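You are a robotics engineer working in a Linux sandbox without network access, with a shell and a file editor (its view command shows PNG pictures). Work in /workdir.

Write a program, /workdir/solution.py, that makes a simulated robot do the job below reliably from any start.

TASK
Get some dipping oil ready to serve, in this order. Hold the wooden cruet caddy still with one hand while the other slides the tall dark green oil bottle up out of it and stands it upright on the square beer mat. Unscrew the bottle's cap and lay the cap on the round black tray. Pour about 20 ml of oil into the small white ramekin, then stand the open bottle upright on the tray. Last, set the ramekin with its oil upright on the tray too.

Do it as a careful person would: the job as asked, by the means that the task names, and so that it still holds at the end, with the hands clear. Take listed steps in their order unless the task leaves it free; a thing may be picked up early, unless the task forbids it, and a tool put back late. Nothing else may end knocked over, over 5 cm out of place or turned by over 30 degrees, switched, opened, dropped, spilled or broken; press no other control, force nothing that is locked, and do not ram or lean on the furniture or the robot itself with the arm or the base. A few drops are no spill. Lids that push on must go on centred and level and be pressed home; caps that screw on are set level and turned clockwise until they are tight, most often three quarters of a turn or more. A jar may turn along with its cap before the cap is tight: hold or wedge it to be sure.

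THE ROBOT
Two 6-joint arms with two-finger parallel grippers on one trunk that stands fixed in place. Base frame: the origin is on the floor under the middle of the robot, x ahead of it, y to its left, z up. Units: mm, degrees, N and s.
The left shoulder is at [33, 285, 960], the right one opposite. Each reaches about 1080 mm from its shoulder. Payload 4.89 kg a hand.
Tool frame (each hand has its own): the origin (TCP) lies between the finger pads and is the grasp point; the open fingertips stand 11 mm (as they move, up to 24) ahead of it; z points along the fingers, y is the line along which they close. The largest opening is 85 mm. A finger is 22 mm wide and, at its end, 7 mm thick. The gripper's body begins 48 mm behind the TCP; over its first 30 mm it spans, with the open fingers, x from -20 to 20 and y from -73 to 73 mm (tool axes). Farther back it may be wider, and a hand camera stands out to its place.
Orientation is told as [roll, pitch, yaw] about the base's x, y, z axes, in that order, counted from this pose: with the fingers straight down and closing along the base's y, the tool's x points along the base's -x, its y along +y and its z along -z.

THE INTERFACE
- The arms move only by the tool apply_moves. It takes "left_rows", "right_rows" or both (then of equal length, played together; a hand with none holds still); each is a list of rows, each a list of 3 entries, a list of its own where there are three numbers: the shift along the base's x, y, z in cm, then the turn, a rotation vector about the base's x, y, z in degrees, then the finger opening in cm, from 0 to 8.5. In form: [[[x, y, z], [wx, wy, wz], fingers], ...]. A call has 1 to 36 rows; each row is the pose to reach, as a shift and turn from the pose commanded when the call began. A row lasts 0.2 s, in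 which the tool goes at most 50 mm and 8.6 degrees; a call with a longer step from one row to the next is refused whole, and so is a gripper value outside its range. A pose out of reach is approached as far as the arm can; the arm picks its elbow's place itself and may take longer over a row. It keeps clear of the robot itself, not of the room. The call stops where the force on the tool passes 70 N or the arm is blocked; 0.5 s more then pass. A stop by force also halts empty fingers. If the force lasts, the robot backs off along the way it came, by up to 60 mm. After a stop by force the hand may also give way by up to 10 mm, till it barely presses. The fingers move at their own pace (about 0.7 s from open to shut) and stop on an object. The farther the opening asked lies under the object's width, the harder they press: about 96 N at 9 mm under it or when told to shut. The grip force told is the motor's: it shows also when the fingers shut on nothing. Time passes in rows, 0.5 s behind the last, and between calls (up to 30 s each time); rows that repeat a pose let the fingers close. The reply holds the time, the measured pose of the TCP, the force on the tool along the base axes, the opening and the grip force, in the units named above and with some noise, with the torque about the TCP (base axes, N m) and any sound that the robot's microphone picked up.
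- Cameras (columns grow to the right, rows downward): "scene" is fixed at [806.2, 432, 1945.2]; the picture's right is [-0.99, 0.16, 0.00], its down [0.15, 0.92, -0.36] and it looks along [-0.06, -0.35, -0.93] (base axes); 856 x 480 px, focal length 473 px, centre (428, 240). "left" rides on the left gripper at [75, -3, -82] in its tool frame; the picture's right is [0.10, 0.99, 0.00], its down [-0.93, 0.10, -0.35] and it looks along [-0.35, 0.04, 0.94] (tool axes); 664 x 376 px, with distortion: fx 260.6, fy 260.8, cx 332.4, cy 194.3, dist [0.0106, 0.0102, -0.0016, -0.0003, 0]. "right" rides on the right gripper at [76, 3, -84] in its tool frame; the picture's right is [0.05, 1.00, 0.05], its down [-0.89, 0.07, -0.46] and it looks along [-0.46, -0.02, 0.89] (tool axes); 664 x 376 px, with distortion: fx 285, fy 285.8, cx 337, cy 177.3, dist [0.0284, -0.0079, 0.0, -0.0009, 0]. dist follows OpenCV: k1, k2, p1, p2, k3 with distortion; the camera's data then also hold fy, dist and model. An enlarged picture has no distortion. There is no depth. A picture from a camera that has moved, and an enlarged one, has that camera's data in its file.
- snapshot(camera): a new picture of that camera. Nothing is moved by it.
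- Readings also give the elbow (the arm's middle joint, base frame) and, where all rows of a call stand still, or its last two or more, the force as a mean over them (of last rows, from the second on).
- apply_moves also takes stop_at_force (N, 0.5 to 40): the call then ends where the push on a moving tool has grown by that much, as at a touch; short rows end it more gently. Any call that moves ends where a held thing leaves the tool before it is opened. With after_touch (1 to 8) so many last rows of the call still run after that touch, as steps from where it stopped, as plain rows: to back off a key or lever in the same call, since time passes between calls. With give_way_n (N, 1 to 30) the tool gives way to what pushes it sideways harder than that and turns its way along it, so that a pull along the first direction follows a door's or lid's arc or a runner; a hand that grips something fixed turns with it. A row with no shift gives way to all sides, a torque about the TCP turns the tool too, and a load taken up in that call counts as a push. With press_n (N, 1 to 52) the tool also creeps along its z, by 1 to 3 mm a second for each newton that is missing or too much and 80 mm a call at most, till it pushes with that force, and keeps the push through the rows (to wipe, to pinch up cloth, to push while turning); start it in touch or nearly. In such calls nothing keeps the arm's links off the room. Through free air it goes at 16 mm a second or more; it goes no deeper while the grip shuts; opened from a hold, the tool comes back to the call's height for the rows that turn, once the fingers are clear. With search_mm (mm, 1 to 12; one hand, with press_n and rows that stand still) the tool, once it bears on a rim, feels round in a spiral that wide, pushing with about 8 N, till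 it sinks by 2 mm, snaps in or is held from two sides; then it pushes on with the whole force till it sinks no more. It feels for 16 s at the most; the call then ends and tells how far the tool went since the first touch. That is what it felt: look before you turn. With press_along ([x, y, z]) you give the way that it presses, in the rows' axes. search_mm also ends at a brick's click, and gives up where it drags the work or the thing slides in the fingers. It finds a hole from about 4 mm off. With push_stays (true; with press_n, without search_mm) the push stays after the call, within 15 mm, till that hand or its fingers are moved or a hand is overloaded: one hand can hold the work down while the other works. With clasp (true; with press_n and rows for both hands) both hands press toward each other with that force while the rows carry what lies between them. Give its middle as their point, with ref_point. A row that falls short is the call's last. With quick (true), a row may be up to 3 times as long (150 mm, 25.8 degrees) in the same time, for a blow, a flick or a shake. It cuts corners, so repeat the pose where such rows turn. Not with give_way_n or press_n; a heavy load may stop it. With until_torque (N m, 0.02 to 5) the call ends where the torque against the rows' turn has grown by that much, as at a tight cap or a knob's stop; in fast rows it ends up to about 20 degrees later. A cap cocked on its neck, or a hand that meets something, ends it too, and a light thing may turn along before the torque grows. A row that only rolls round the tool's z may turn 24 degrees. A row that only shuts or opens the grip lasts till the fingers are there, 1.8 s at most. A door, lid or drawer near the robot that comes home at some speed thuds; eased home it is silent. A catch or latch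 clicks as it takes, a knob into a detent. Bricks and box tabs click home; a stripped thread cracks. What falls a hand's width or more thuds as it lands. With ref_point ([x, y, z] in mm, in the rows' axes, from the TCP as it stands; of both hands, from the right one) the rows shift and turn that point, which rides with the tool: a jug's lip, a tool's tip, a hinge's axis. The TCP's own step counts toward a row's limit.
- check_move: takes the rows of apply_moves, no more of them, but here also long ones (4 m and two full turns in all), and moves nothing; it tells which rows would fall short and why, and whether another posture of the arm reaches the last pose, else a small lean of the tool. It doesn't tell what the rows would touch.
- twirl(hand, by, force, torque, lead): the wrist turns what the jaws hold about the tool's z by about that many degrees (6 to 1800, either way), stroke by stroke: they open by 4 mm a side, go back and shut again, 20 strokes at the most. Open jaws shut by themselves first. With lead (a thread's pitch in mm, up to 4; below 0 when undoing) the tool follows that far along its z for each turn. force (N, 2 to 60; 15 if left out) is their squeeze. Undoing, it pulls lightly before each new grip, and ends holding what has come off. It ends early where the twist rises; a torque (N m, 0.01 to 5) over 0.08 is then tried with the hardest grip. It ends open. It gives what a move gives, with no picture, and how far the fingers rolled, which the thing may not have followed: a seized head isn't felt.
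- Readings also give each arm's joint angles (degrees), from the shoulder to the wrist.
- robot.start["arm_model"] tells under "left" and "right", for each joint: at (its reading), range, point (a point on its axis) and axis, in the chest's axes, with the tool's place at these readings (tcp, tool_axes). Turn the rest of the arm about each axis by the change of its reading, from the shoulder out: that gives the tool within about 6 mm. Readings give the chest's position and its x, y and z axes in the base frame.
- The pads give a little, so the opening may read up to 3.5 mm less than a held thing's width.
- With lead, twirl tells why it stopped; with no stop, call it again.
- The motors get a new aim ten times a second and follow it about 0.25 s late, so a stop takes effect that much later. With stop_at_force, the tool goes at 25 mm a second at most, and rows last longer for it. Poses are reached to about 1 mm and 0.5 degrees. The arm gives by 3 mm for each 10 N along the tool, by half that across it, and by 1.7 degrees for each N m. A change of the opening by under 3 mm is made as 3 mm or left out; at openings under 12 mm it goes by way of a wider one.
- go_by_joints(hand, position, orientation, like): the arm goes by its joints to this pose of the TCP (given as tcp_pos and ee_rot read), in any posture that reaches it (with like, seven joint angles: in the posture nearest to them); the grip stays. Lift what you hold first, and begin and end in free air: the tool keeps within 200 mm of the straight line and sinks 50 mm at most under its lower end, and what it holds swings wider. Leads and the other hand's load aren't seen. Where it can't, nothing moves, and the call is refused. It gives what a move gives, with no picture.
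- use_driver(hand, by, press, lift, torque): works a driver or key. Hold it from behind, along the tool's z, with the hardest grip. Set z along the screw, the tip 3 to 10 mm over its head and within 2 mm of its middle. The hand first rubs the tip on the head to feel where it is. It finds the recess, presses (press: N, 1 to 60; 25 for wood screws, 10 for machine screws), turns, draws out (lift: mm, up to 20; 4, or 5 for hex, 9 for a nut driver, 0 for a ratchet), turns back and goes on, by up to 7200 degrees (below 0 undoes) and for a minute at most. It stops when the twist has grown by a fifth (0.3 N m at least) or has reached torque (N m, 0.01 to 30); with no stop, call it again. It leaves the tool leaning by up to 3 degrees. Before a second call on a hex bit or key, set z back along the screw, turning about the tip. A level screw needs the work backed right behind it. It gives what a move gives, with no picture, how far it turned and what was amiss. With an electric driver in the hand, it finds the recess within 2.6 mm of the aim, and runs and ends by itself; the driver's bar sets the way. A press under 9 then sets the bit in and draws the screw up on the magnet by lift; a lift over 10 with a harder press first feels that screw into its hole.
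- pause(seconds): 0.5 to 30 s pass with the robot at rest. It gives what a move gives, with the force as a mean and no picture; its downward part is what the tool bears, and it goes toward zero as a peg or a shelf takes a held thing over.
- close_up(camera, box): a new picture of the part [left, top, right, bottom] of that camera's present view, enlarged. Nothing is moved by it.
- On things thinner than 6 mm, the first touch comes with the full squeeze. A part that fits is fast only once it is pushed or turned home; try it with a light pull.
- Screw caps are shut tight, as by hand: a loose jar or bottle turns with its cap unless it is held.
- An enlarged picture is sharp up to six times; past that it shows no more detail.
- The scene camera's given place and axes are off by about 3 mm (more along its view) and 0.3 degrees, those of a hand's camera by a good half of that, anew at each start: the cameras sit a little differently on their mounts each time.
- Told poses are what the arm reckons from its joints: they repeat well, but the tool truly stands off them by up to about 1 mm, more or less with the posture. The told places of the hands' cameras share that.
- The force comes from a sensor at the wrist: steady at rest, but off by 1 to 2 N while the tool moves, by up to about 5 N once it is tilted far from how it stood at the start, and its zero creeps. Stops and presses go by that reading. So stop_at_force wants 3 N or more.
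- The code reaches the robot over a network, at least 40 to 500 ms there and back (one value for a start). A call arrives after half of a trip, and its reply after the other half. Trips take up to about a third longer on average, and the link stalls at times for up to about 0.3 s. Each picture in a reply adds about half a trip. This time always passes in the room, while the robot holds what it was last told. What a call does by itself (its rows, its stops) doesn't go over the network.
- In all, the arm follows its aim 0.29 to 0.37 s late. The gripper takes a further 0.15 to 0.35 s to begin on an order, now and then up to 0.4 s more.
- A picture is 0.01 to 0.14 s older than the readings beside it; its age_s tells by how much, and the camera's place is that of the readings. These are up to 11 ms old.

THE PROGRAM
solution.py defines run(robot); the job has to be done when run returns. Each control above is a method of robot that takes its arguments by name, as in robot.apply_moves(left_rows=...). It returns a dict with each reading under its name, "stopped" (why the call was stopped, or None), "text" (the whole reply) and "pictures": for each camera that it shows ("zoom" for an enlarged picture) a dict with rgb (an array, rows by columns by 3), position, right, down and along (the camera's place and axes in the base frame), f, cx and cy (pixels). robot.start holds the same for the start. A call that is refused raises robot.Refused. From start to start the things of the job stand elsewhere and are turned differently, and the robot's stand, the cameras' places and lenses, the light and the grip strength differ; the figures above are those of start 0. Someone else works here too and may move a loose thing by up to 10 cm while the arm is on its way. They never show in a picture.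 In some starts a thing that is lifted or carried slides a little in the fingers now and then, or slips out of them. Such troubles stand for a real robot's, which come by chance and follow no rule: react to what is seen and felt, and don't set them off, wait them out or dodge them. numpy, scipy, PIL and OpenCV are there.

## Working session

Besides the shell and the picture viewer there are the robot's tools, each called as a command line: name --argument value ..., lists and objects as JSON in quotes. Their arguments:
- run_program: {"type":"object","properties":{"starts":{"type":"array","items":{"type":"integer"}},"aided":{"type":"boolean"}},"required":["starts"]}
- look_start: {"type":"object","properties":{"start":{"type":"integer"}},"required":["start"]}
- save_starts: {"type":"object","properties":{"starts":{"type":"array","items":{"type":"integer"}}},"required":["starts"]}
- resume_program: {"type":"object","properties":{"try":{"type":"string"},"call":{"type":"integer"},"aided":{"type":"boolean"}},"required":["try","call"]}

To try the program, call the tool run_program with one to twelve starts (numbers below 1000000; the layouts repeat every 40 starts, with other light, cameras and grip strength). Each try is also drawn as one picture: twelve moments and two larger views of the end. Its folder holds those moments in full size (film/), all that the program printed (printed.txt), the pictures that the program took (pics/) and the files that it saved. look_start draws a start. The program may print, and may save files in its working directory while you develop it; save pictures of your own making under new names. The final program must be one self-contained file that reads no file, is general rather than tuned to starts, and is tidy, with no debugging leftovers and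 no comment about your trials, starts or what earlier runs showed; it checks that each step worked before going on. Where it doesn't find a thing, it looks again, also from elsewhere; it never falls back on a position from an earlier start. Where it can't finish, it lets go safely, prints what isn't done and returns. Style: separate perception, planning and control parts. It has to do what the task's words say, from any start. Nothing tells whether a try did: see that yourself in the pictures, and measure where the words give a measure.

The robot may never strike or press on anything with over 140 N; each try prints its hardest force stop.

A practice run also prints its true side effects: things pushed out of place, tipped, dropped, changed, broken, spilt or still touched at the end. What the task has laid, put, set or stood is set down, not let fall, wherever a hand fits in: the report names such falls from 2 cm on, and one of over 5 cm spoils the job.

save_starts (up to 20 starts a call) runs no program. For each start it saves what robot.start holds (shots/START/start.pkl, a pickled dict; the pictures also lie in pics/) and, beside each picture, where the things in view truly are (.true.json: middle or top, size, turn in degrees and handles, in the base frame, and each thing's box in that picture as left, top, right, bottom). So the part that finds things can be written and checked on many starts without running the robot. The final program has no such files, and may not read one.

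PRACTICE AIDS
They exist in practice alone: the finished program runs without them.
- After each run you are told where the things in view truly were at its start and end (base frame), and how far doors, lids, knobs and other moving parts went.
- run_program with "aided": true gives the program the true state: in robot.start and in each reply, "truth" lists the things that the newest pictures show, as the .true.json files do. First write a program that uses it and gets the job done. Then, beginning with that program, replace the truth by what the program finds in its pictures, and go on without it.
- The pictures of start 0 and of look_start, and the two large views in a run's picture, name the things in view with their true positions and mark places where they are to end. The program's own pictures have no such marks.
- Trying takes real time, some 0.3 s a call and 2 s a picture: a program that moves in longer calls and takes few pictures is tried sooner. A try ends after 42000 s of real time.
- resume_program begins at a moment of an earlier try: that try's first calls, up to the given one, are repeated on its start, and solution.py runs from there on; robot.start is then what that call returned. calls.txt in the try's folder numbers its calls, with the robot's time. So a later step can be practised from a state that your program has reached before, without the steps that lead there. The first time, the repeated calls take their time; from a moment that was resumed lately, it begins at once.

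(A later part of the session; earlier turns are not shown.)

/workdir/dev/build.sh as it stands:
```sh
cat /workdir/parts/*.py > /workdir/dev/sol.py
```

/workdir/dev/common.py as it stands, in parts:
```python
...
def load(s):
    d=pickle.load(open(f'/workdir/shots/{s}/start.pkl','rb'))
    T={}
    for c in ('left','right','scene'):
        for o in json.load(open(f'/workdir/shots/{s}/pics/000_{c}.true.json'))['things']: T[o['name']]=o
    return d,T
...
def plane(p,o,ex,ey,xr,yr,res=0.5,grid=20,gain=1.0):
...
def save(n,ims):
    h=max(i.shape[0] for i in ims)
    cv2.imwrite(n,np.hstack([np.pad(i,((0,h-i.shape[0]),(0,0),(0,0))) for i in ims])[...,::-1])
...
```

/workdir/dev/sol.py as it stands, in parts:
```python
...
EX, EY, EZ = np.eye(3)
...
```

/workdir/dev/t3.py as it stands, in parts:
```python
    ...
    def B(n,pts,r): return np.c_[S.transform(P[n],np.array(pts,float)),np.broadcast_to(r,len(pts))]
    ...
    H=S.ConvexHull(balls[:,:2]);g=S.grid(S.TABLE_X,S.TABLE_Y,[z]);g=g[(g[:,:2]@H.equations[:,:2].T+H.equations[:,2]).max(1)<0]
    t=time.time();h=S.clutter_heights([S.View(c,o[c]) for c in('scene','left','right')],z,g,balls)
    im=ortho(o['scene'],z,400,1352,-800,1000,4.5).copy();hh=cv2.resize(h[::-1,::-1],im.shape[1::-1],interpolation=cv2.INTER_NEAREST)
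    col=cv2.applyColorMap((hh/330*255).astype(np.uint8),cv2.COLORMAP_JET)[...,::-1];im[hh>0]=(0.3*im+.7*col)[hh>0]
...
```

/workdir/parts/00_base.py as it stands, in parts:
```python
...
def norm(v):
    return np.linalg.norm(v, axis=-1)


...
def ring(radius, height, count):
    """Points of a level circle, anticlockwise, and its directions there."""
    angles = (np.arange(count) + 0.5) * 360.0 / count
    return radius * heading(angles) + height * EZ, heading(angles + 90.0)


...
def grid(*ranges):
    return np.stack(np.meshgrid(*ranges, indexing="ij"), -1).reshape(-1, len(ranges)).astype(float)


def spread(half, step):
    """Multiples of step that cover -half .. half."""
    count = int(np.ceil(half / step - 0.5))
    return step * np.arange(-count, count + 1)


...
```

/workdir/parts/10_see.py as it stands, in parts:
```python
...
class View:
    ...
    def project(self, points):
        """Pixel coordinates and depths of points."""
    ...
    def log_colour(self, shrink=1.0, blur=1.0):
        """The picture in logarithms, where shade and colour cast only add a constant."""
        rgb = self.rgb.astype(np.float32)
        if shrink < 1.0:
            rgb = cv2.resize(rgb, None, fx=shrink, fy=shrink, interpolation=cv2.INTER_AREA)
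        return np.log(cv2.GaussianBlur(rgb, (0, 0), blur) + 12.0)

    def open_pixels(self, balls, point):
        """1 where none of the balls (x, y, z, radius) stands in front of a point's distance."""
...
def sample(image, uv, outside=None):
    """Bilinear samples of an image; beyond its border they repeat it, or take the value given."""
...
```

View /tmp/a.png

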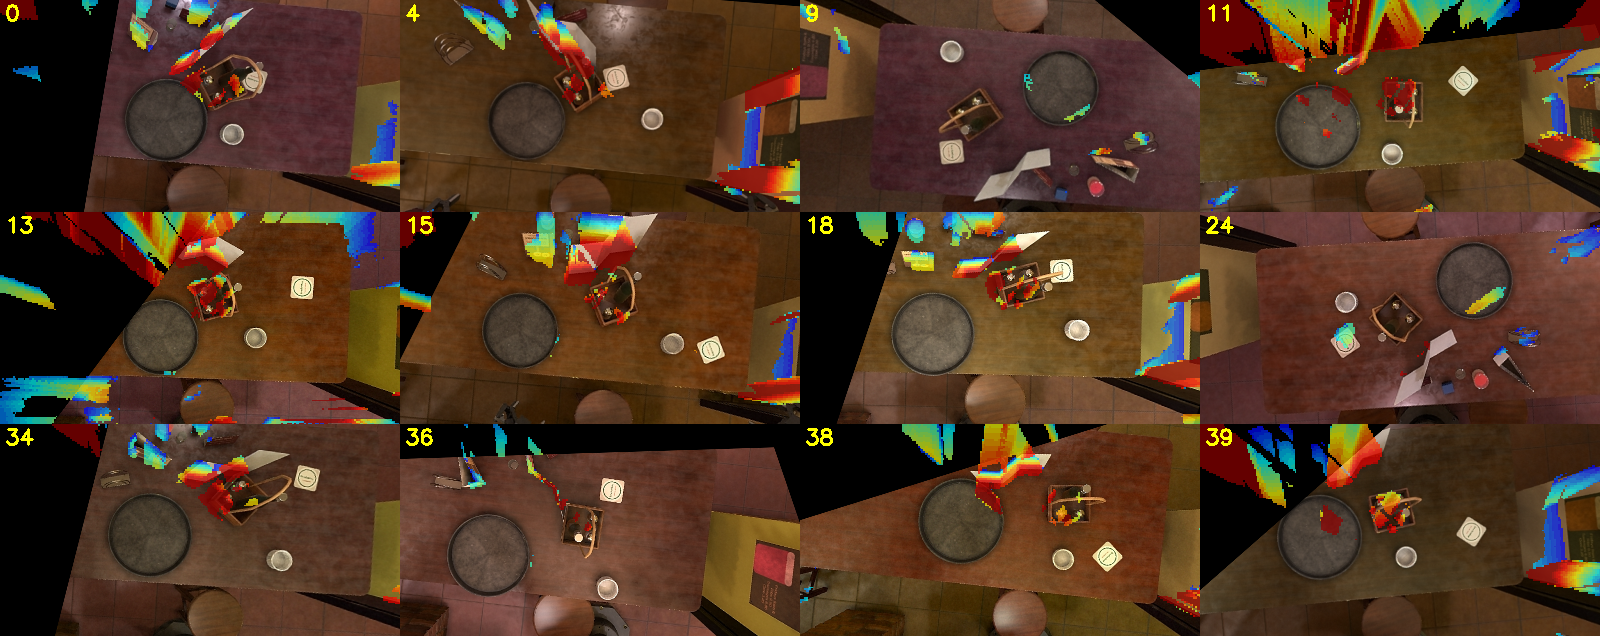

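```bash
cd /workdir; cat > parts/12_clutter.py <<'E'
CLUTTER_CELL, CLUTTER_TOP = 8.0, 320.0
TABLE_X, TABLE_Y = np.arange(440.0, 1350.0, CLUTTER_CELL), np.arange(-800.0, 1000.0, CLUTTER_CELL)


def outside_hull(corners, points):
    """How far points lie outside the level convex hull of the corners."""
    sides = ConvexHull(corners[:, :2]).equations
    return (points[..., :2] @ sides[:, :2].T + sides[:, 2]).max(-1)


def tint(colour):
    return colour[..., ::2] - colour[..., 1:2]


def clutter_heights(views, table_z, known, balls):
    """Heights of the other things on the table, such as a standing menu, cell by cell.

    A cell is built up as far as its column looks pale from above, unless a hand's
    camera sees bare table at its foot.  Known holds points of the things of the
    job; the balls cover these and the arms.
    """
    levels = np.arange(5.0, CLUTTER_TOP, 10.0)
    points = grid(TABLE_X, TABLE_Y, table_z + levels).reshape(len(TABLE_X), len(TABLE_Y), -1, 3)
    feet = points[:, :, 0]
    from_above, from_side = np.zeros(points.shape[:3]), []
    for view in views:
        colour = view.log_colour(blur=0.5)
        mask = view.open_pixels(balls, view.eye - 1e4 * EZ)
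        uv = view.project(feet[outside_hull(known, feet) < 0])[0]
        bare = sample(colour, uv)[sample(mask, uv, 0) > 0.99]
        if len(bare) < 50:
            continue
        excess = colour - np.median(bare, 0).astype(np.float32)
        if view.camera == "scene":
            marked = (excess[..., 1] > 0.4) & (excess[..., 2] > 0.4)
        else:
            marked = (norm(tint(excess)) > 0.18) | (np.abs(excess[..., 1]) > 0.45)
        marked = cv2.dilate(marked * mask, cv2.getStructuringElement(cv2.MORPH_ELLIPSE, (7, 7)))
        verdict = sample((2.0 * marked - 1.0) * mask, view.project(points)[0], 0)
        if view.camera == "scene":
            from_above = verdict
        else:
            from_side.append(verdict[..., :6].mean(-1))
    rise = np.cumsum(from_above + 0.01, -1)
    heights = np.where(rise.max(-1) >= 4.0, levels[rise.argmax(-1)] + 10.0, 0.0)
    if from_side:
        unseen = np.abs(from_above).sum(-1) < 4.0
        heights[unseen & (np.sum(from_side, 0) > 1.5) & (rise[..., -1] > 0)] = CLUTTER_TOP
        heights[np.min(from_side, 0) < -0.5] = 0.0
    heights[cKDTree(known[:, :2]).query(feet[..., :2])[0] < 18.0] = 0.0
    return heights


E
python3 - <<'E'
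s=open('dev/t3.py').read()
s=s.replace(",z,g,balls)",",z,np.vstack([balls[:,:3],B('caddy',S.grid(S.spread(80,20),S.spread(80,20),[0]),1)[:,:3],B('ramekin',S.ring(40,0,20)[0],1)[:,:3]]),balls)").replace("400,1352","440,1352")
open('dev/t3.py','w').write(s)
E
sh dev/build.sh; python3 dev/t3.py
```

```text
0.1639554500579834
```

View /tmp/a.png

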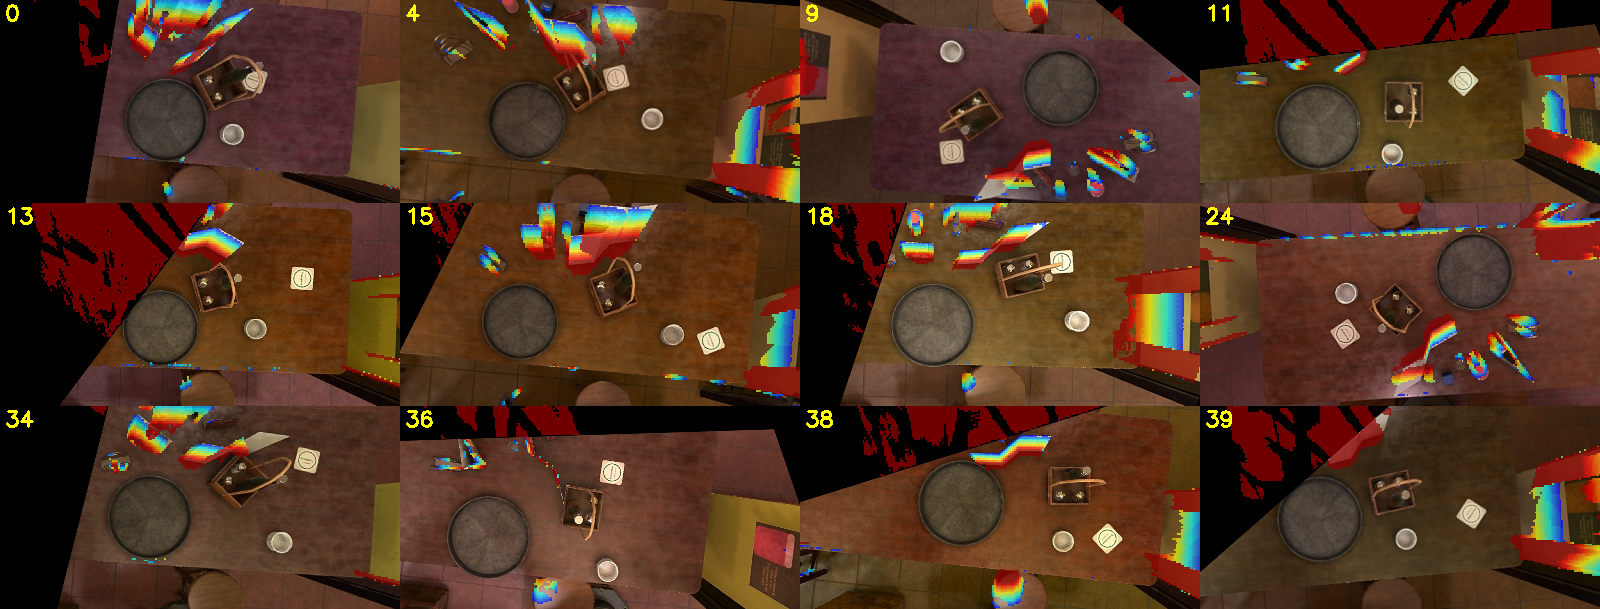

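```bash
cd /workdir; cat > parts/12_clutter.py <<'E'
CLUTTER_CELL, CLUTTER_TOP = 8.0, 320.0
TABLE_X, TABLE_Y = np.arange(440.0, 1350.0, CLUTTER_CELL), np.arange(-800.0, 1000.0, CLUTTER_CELL)


def outside_hull(corners, points):
    """How far points lie outside the level convex hull of the corners."""
    sides = ConvexHull(corners[:, :2]).equations
    return (points[..., :2] @ sides[:, :2].T + sides[:, 2]).max(-1)


def sharp_patches(marked, brightness):
    """The marked patches with a sharp border: things have one, a sheen has none."""
    count, labels = cv2.connectedComponents(marked)
    kernel = np.ones((3, 3), np.uint8)
    border = marked > cv2.erode(marked, kernel)
    sharp = cv2.morphologyEx(brightness, cv2.MORPH_GRADIENT, kernel)[border] > 0.4
    keep = np.bincount(labels[border], sharp, count) > 12 + 0.35 * np.bincount(labels[border], None, count)
    return keep[labels].astype(np.uint8)


def clutter_heights(views, table_z, known, balls):
    """Heights of the other things on the table, such as a standing menu, cell by cell.

    A cell is built up as far as its column looks pale from above, unless a hand's
    camera sees bare table at its foot.  Outside the scene camera's view the hands'
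    cameras decide.  Known holds points of the things of the job; the balls cover
    these things and the arms.
    """
    levels = np.arange(5.0, CLUTTER_TOP, 10.0)
    points = grid(TABLE_X, TABLE_Y, table_z + levels).reshape(len(TABLE_X), len(TABLE_Y), -1, 3)
    feet = points[:, :, 0]
    slack = cv2.getStructuringElement(cv2.MORPH_ELLIPSE, (7, 7))
    from_above = np.zeros(points.shape[:3])
    pale_votes, bare_foot = np.zeros(feet.shape[:2]), np.zeros(feet.shape[:2], bool)
    for view in views:
        colour, uv = view.log_colour(blur=0.5), view.project(points)[0]
        mask = view.open_pixels(balls, view.eye - 1e4 * EZ)
        between = uv[outside_hull(known, feet) < 0, 0]
        table = sample(colour, between)[sample(mask, between, 0) > 0.99]
        if len(table) < 50:
            continue
        red, green, blue = np.moveaxis(colour - np.median(table, 0), -1, 0)
        pale = sharp_patches(((green > 0.3) & (blue > 0.45)) * mask, green.copy())
        unlike = (np.hypot(red - green, blue - green) > 0.18) | (np.abs(green) > 0.45)
        pale, unlike = (sample((2.0 * cv2.dilate(marked * mask, slack) - 1.0) * mask, uv, 0)
                        for marked in (pale, unlike))
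        if view.camera == "scene":
            from_above = pale
        else:
            pale_votes += pale[..., 3:15].mean(-1) > 0.4
            bare_foot |= unlike[..., :6].mean(-1) < -0.5
    rise = np.cumsum(from_above + 0.01, -1)
    heights = np.where(rise.max(-1) >= 4.0, levels[rise.argmax(-1)] + 10.0, 0.0)
    heights[(np.abs(from_above).sum(-1) < 4.0) & (rise[..., -1] > 0) & (pale_votes >= 2)] = CLUTTER_TOP
    heights[bare_foot | (cKDTree(known[:, :2]).query(feet[..., :2])[0] < 18.0)] = 0.0
    return heights


E
sh dev/build.sh; python3 dev/t3.py
cat > /tmp/a.py <<'E'
import sys;sys.path.insert(0,'/workdir/dev')
from common import *
ims=[]
for s in (0,36):
    d,T=load(s);o=pickle.load(open(f'runs/010_start{s}/out.pkl','rb'))
    for p in (d['pictures']['right'],o['right']):
        ims.append(np.vstack([plane(p,[0,0,z],[0,-1,0],[1,0,0],(100,1200),(200,1400),res=4,grid=200,gain=1.5) for z in (0,741)]))
save('/tmp/b.png',ims)
E
python3 /tmp/a.py
```

```text
0.18174242973327637
```

View /tmp/a.png

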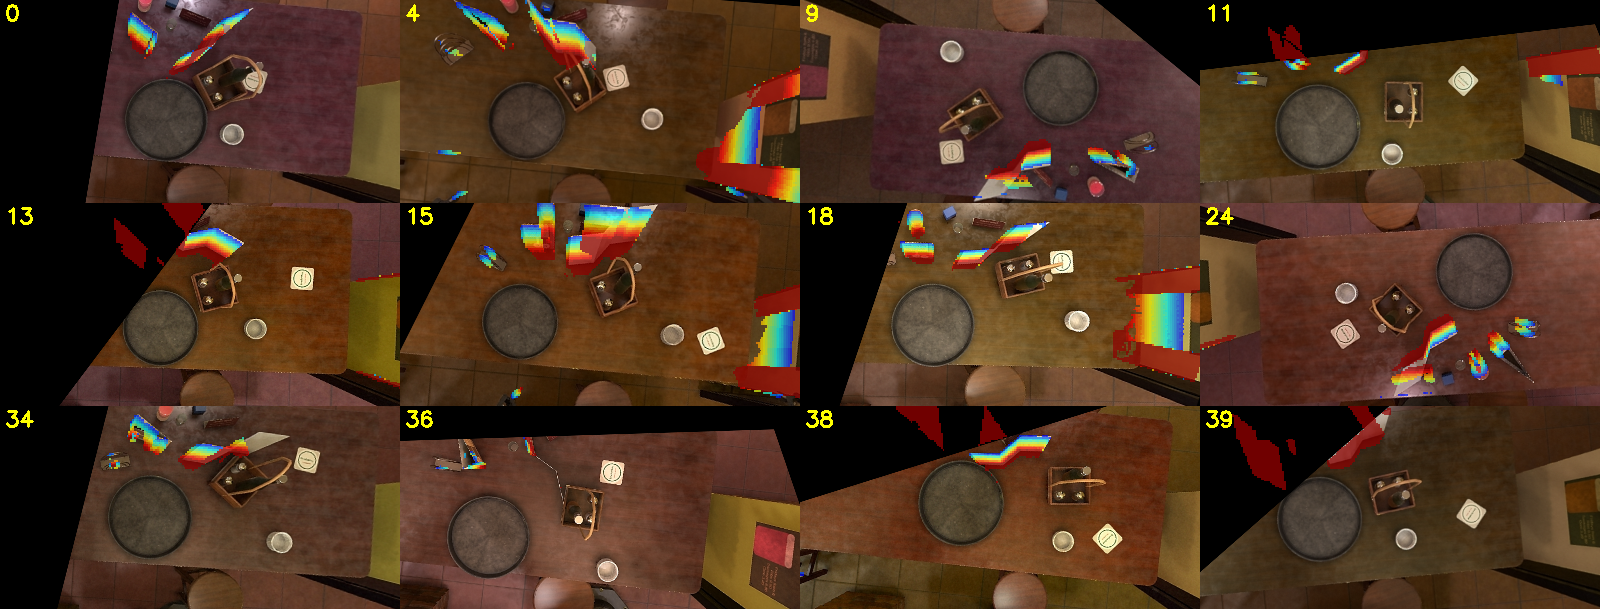

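View /tmp/b.png

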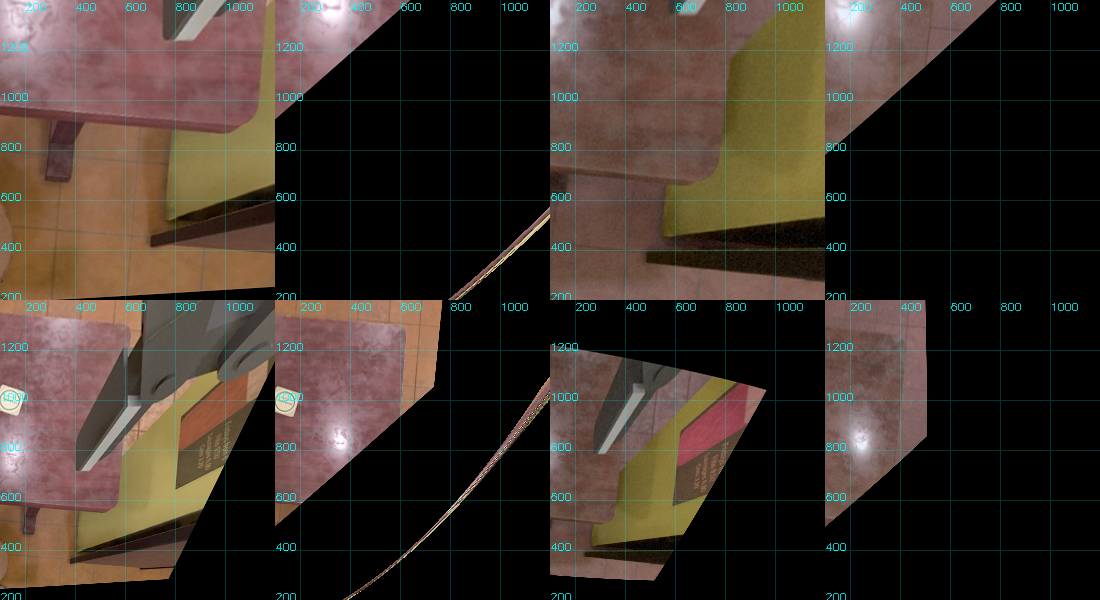

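```bash
cd /workdir && ls -la . parts dev && cat parts/00_base.py
```

```text
.:
total 40
drwxr-xr-x  8 agent agent 4096 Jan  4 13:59 .
drwxr-xr-x 22 root  root  4096 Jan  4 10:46 ..
drwxr-xr-x  2 agent agent 4096 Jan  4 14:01 dev
drwxr-xr-x  2 agent agent 4096 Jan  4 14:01 parts
drwxr-xr-x  2 agent agent 4096 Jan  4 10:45 pics
drwxr-xr-x 21 agent agent 4096 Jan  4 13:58 runs
drwxr-xr-x 42 agent agent 4096 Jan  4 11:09 shots
-rw-r--r--  1 agent agent 2948 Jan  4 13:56 solution.py
drwxr-xr-x  3 agent agent 4096 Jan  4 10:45 start0

dev:
total 60
drwxr-xr-x 2 agent agent  4096 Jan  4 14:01 .
drwxr-xr-x 8 agent agent  4096 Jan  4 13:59 ..
-rw-r--r-- 1 agent agent    46 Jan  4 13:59 build.sh
-rw-r--r-- 1 agent agent  2813 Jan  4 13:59 common.py
-rw-r--r-- 1 agent agent  1820 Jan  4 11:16 explib.py
-rw-r--r-- 1 agent agent   579 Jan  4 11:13 mont.py
-rw-r--r-- 1 agent agent 23581 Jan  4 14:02 sol.py
-rw-r--r-- 1 agent agent   652 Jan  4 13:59 t1.py
-rw-r--r-- 1 agent agent  1372 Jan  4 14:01 t2.py
-rw-r--r-- 1 agent agent  1495 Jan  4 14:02 t3.py

parts:
total 36
drwxr-xr-x 2 agent agent  4096 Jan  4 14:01 .
drwxr-xr-x 8 agent agent  4096 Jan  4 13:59 ..
-rw-r--r-- 1 agent agent  5359 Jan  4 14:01 00_base.py
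-rw-r--r-- 1 agent agent 15309 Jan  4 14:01 10_see.py
-rw-r--r-- 1 agent agent  2913 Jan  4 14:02 12_clutter.py
"""Get dipping oil ready to serve with a two-armed robot.

The file has five parts: geometry, perception (outlines of the things fitted to
the pictures), planning (kinematics, clearances, grasps and paths), control
(the calls to the robot) and the job itself.  Lengths are in mm, angles in
degrees, and poses are 4 x 4 matrices in the base frame.
"""
from dataclasses import dataclass
from itertools import product

import cv2
import numpy as np
from scipy import ndimage
from scipy.spatial import ConvexHull, cKDTree
from scipy.spatial.transform import Rotation

HANDS = ("left", "right")
OTHER = {"left": "right", "right": "left"}
EX, EY, EZ = np.eye(3)

# Nominal shapes.  A thing's frame has its origin in the middle of its foot.
BOTTLE_PROFILE = np.array([(0, 27), (160, 27), (222, 11), (313, 11)], float)   # height, radius
BOTTLE_HEIGHT = 313.0
CAP_RADIUS, CAP_HEIGHT, CAP_TOP = 14.0, 22.0, 316.0
CADDY_HALF = np.array([80.0, 83.0])
CADDY_WALL, CADDY_FLOOR, CADDY_BOARD = 82.0, 8.0, 7.0
ROD_RADIUS = 4.5
HANDLE_HALF = np.array([(79, 82), (81, 270), (77, 285), (51, 341), (41, 358),
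                        (28, 371), (14, 378), (0, 380.5)])                     # y, z
RAMEKIN_RADIUS, RAMEKIN_HEIGHT, RAMEKIN_BEAD = 45.3, 46.0, 2.5
MAT_HALF, MAT_THICKNESS = 50.0, 1.7
TRAY_RADIUS, TRAY_RIM, TRAY_FLOOR = 175.0, 24.0, 5.0


class Failure(Exception):
    """A step could not be done."""


# =============================================================================
# Geometry
# =============================================================================

def norm(v):
    return np.linalg.norm(v, axis=-1)


def unit(v):
    v = np.asarray(v, float)
    return v / np.maximum(norm(v), 1e-9)[..., None]


def wrap(angle):
    return (angle + 180.0) % 360.0 - 180.0


def heading(angle):
    """Level unit vector(s) at an azimuth."""
    a = np.radians(angle)
    return np.stack([np.cos(a), np.sin(a), np.zeros_like(a)], -1)


def azimuth(v):
    return np.degrees(np.arctan2(v[..., 1], v[..., 0]))


def angle_between(a, b):
    return np.degrees(np.arccos(np.clip(np.sum(unit(a) * unit(b), -1), -1, 1)))


def frame(position=(0, 0, 0), axes=np.eye(3)):
    position, axes = np.asarray(position, float), np.asarray(axes, float)
    pose = np.zeros(np.broadcast_shapes(position.shape[:-1], axes.shape[:-2]) + (4, 4))
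    pose[..., :3, :3], pose[..., :3, 3], pose[..., 3, 3] = axes, position, 1.0
    return pose


def turn(axis, angle):
    """Pose(s) that turn about an axis through the origin."""
    vector = np.asarray(axis, float) * np.asarray(angle, float)[..., None]
    axes = Rotation.from_rotvec(vector.reshape(-1, 3), degrees=True).as_matrix()
    return frame(axes=axes.reshape(vector.shape + (3,)))


def slide(axis, distance):
    """Pose(s) that shift along an axis."""
    return frame(np.asarray(axis, float) * np.asarray(distance, float)[..., None])


def upright(position, yaw=0.0):
    return frame(position) @ turn(EZ, yaw)


def origin(pose):
    return pose[..., :3, 3]


def yaw_of(pose):
    return azimuth(pose[..., :3, 0])


def inverse(pose):
    return np.linalg.inv(pose)


def rotate(pose, vectors):
    return vectors @ np.swapaxes(pose[..., :3, :3], -1, -2)


def transform(pose, points):
    """Points (M, 3) as pose(s) (..., 4, 4) place them: (..., M, 3)."""
    return rotate(pose, points) + origin(pose)[..., None, :]


def turn_between(a, b):
    """Rotation vector, in base axes, that takes pose a to pose(s) b."""
    return Rotation.from_matrix(b[..., :3, :3] @ a[:3, :3].T).as_rotvec(degrees=True)


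def line(poses, step=10.0, step_angle=3.0):
    """Poses along straight legs through the given ones, both ends included."""
    path = [poses[0][None]]
    for a, b in zip(poses[:-1], poses[1:]):
        shift, spin = origin(b) - origin(a), turn_between(a, b)
        count = int(np.ceil(max(norm(shift) / step, norm(spin) / step_angle, 1e-6)))
        share = np.arange(1, count + 1) / count
        path.append(frame(origin(a) + share[:, None] * shift, (turn(spin, share) @ a)[:, :3, :3]))
    return np.concatenate(path)


def resample(corners, step):
    """Evenly spaced points of a polyline, and its directions there."""
    corners = np.asarray(corners, float)
    legs = np.diff(corners, axis=0)
    run = np.r_[0, np.cumsum(norm(legs))]
    count = max(1, round(run[-1] / step))
    at = (np.arange(count) + 0.5) * run[-1] / count
    points = np.stack([np.interp(at, run, column) for column in corners.T], -1)
    return points, unit(legs)[np.searchsorted(run, at) - 1]


def ring(radius, height, count):
    """Points of a level circle, anticlockwise, and its directions there."""
    angles = (np.arange(count) + 0.5) * 360.0 / count
    return radius * heading(angles) + height * EZ, heading(angles + 90.0)


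def rectangle(half_x, half_y, height):
    return [(sx * half_x, sy * half_y, height)
            for sx, sy in ((1, -1), (1, 1), (-1, 1), (-1, -1), (1, -1))]


def grid(*ranges):
    return np.stack(np.meshgrid(*ranges, indexing="ij"), -1).reshape(-1, len(ranges)).astype(float)


def spread(half, step):
    """Multiples of step that cover -half .. half."""
    count = int(np.ceil(half / step - 0.5))
    return step * np.arange(-count, count + 1)


def handle_curve():
    side = np.vstack([HANDLE_HALF, HANDLE_HALF[-2::-1] * (-1, 1)])
    return np.c_[np.zeros(len(side)), side]
```

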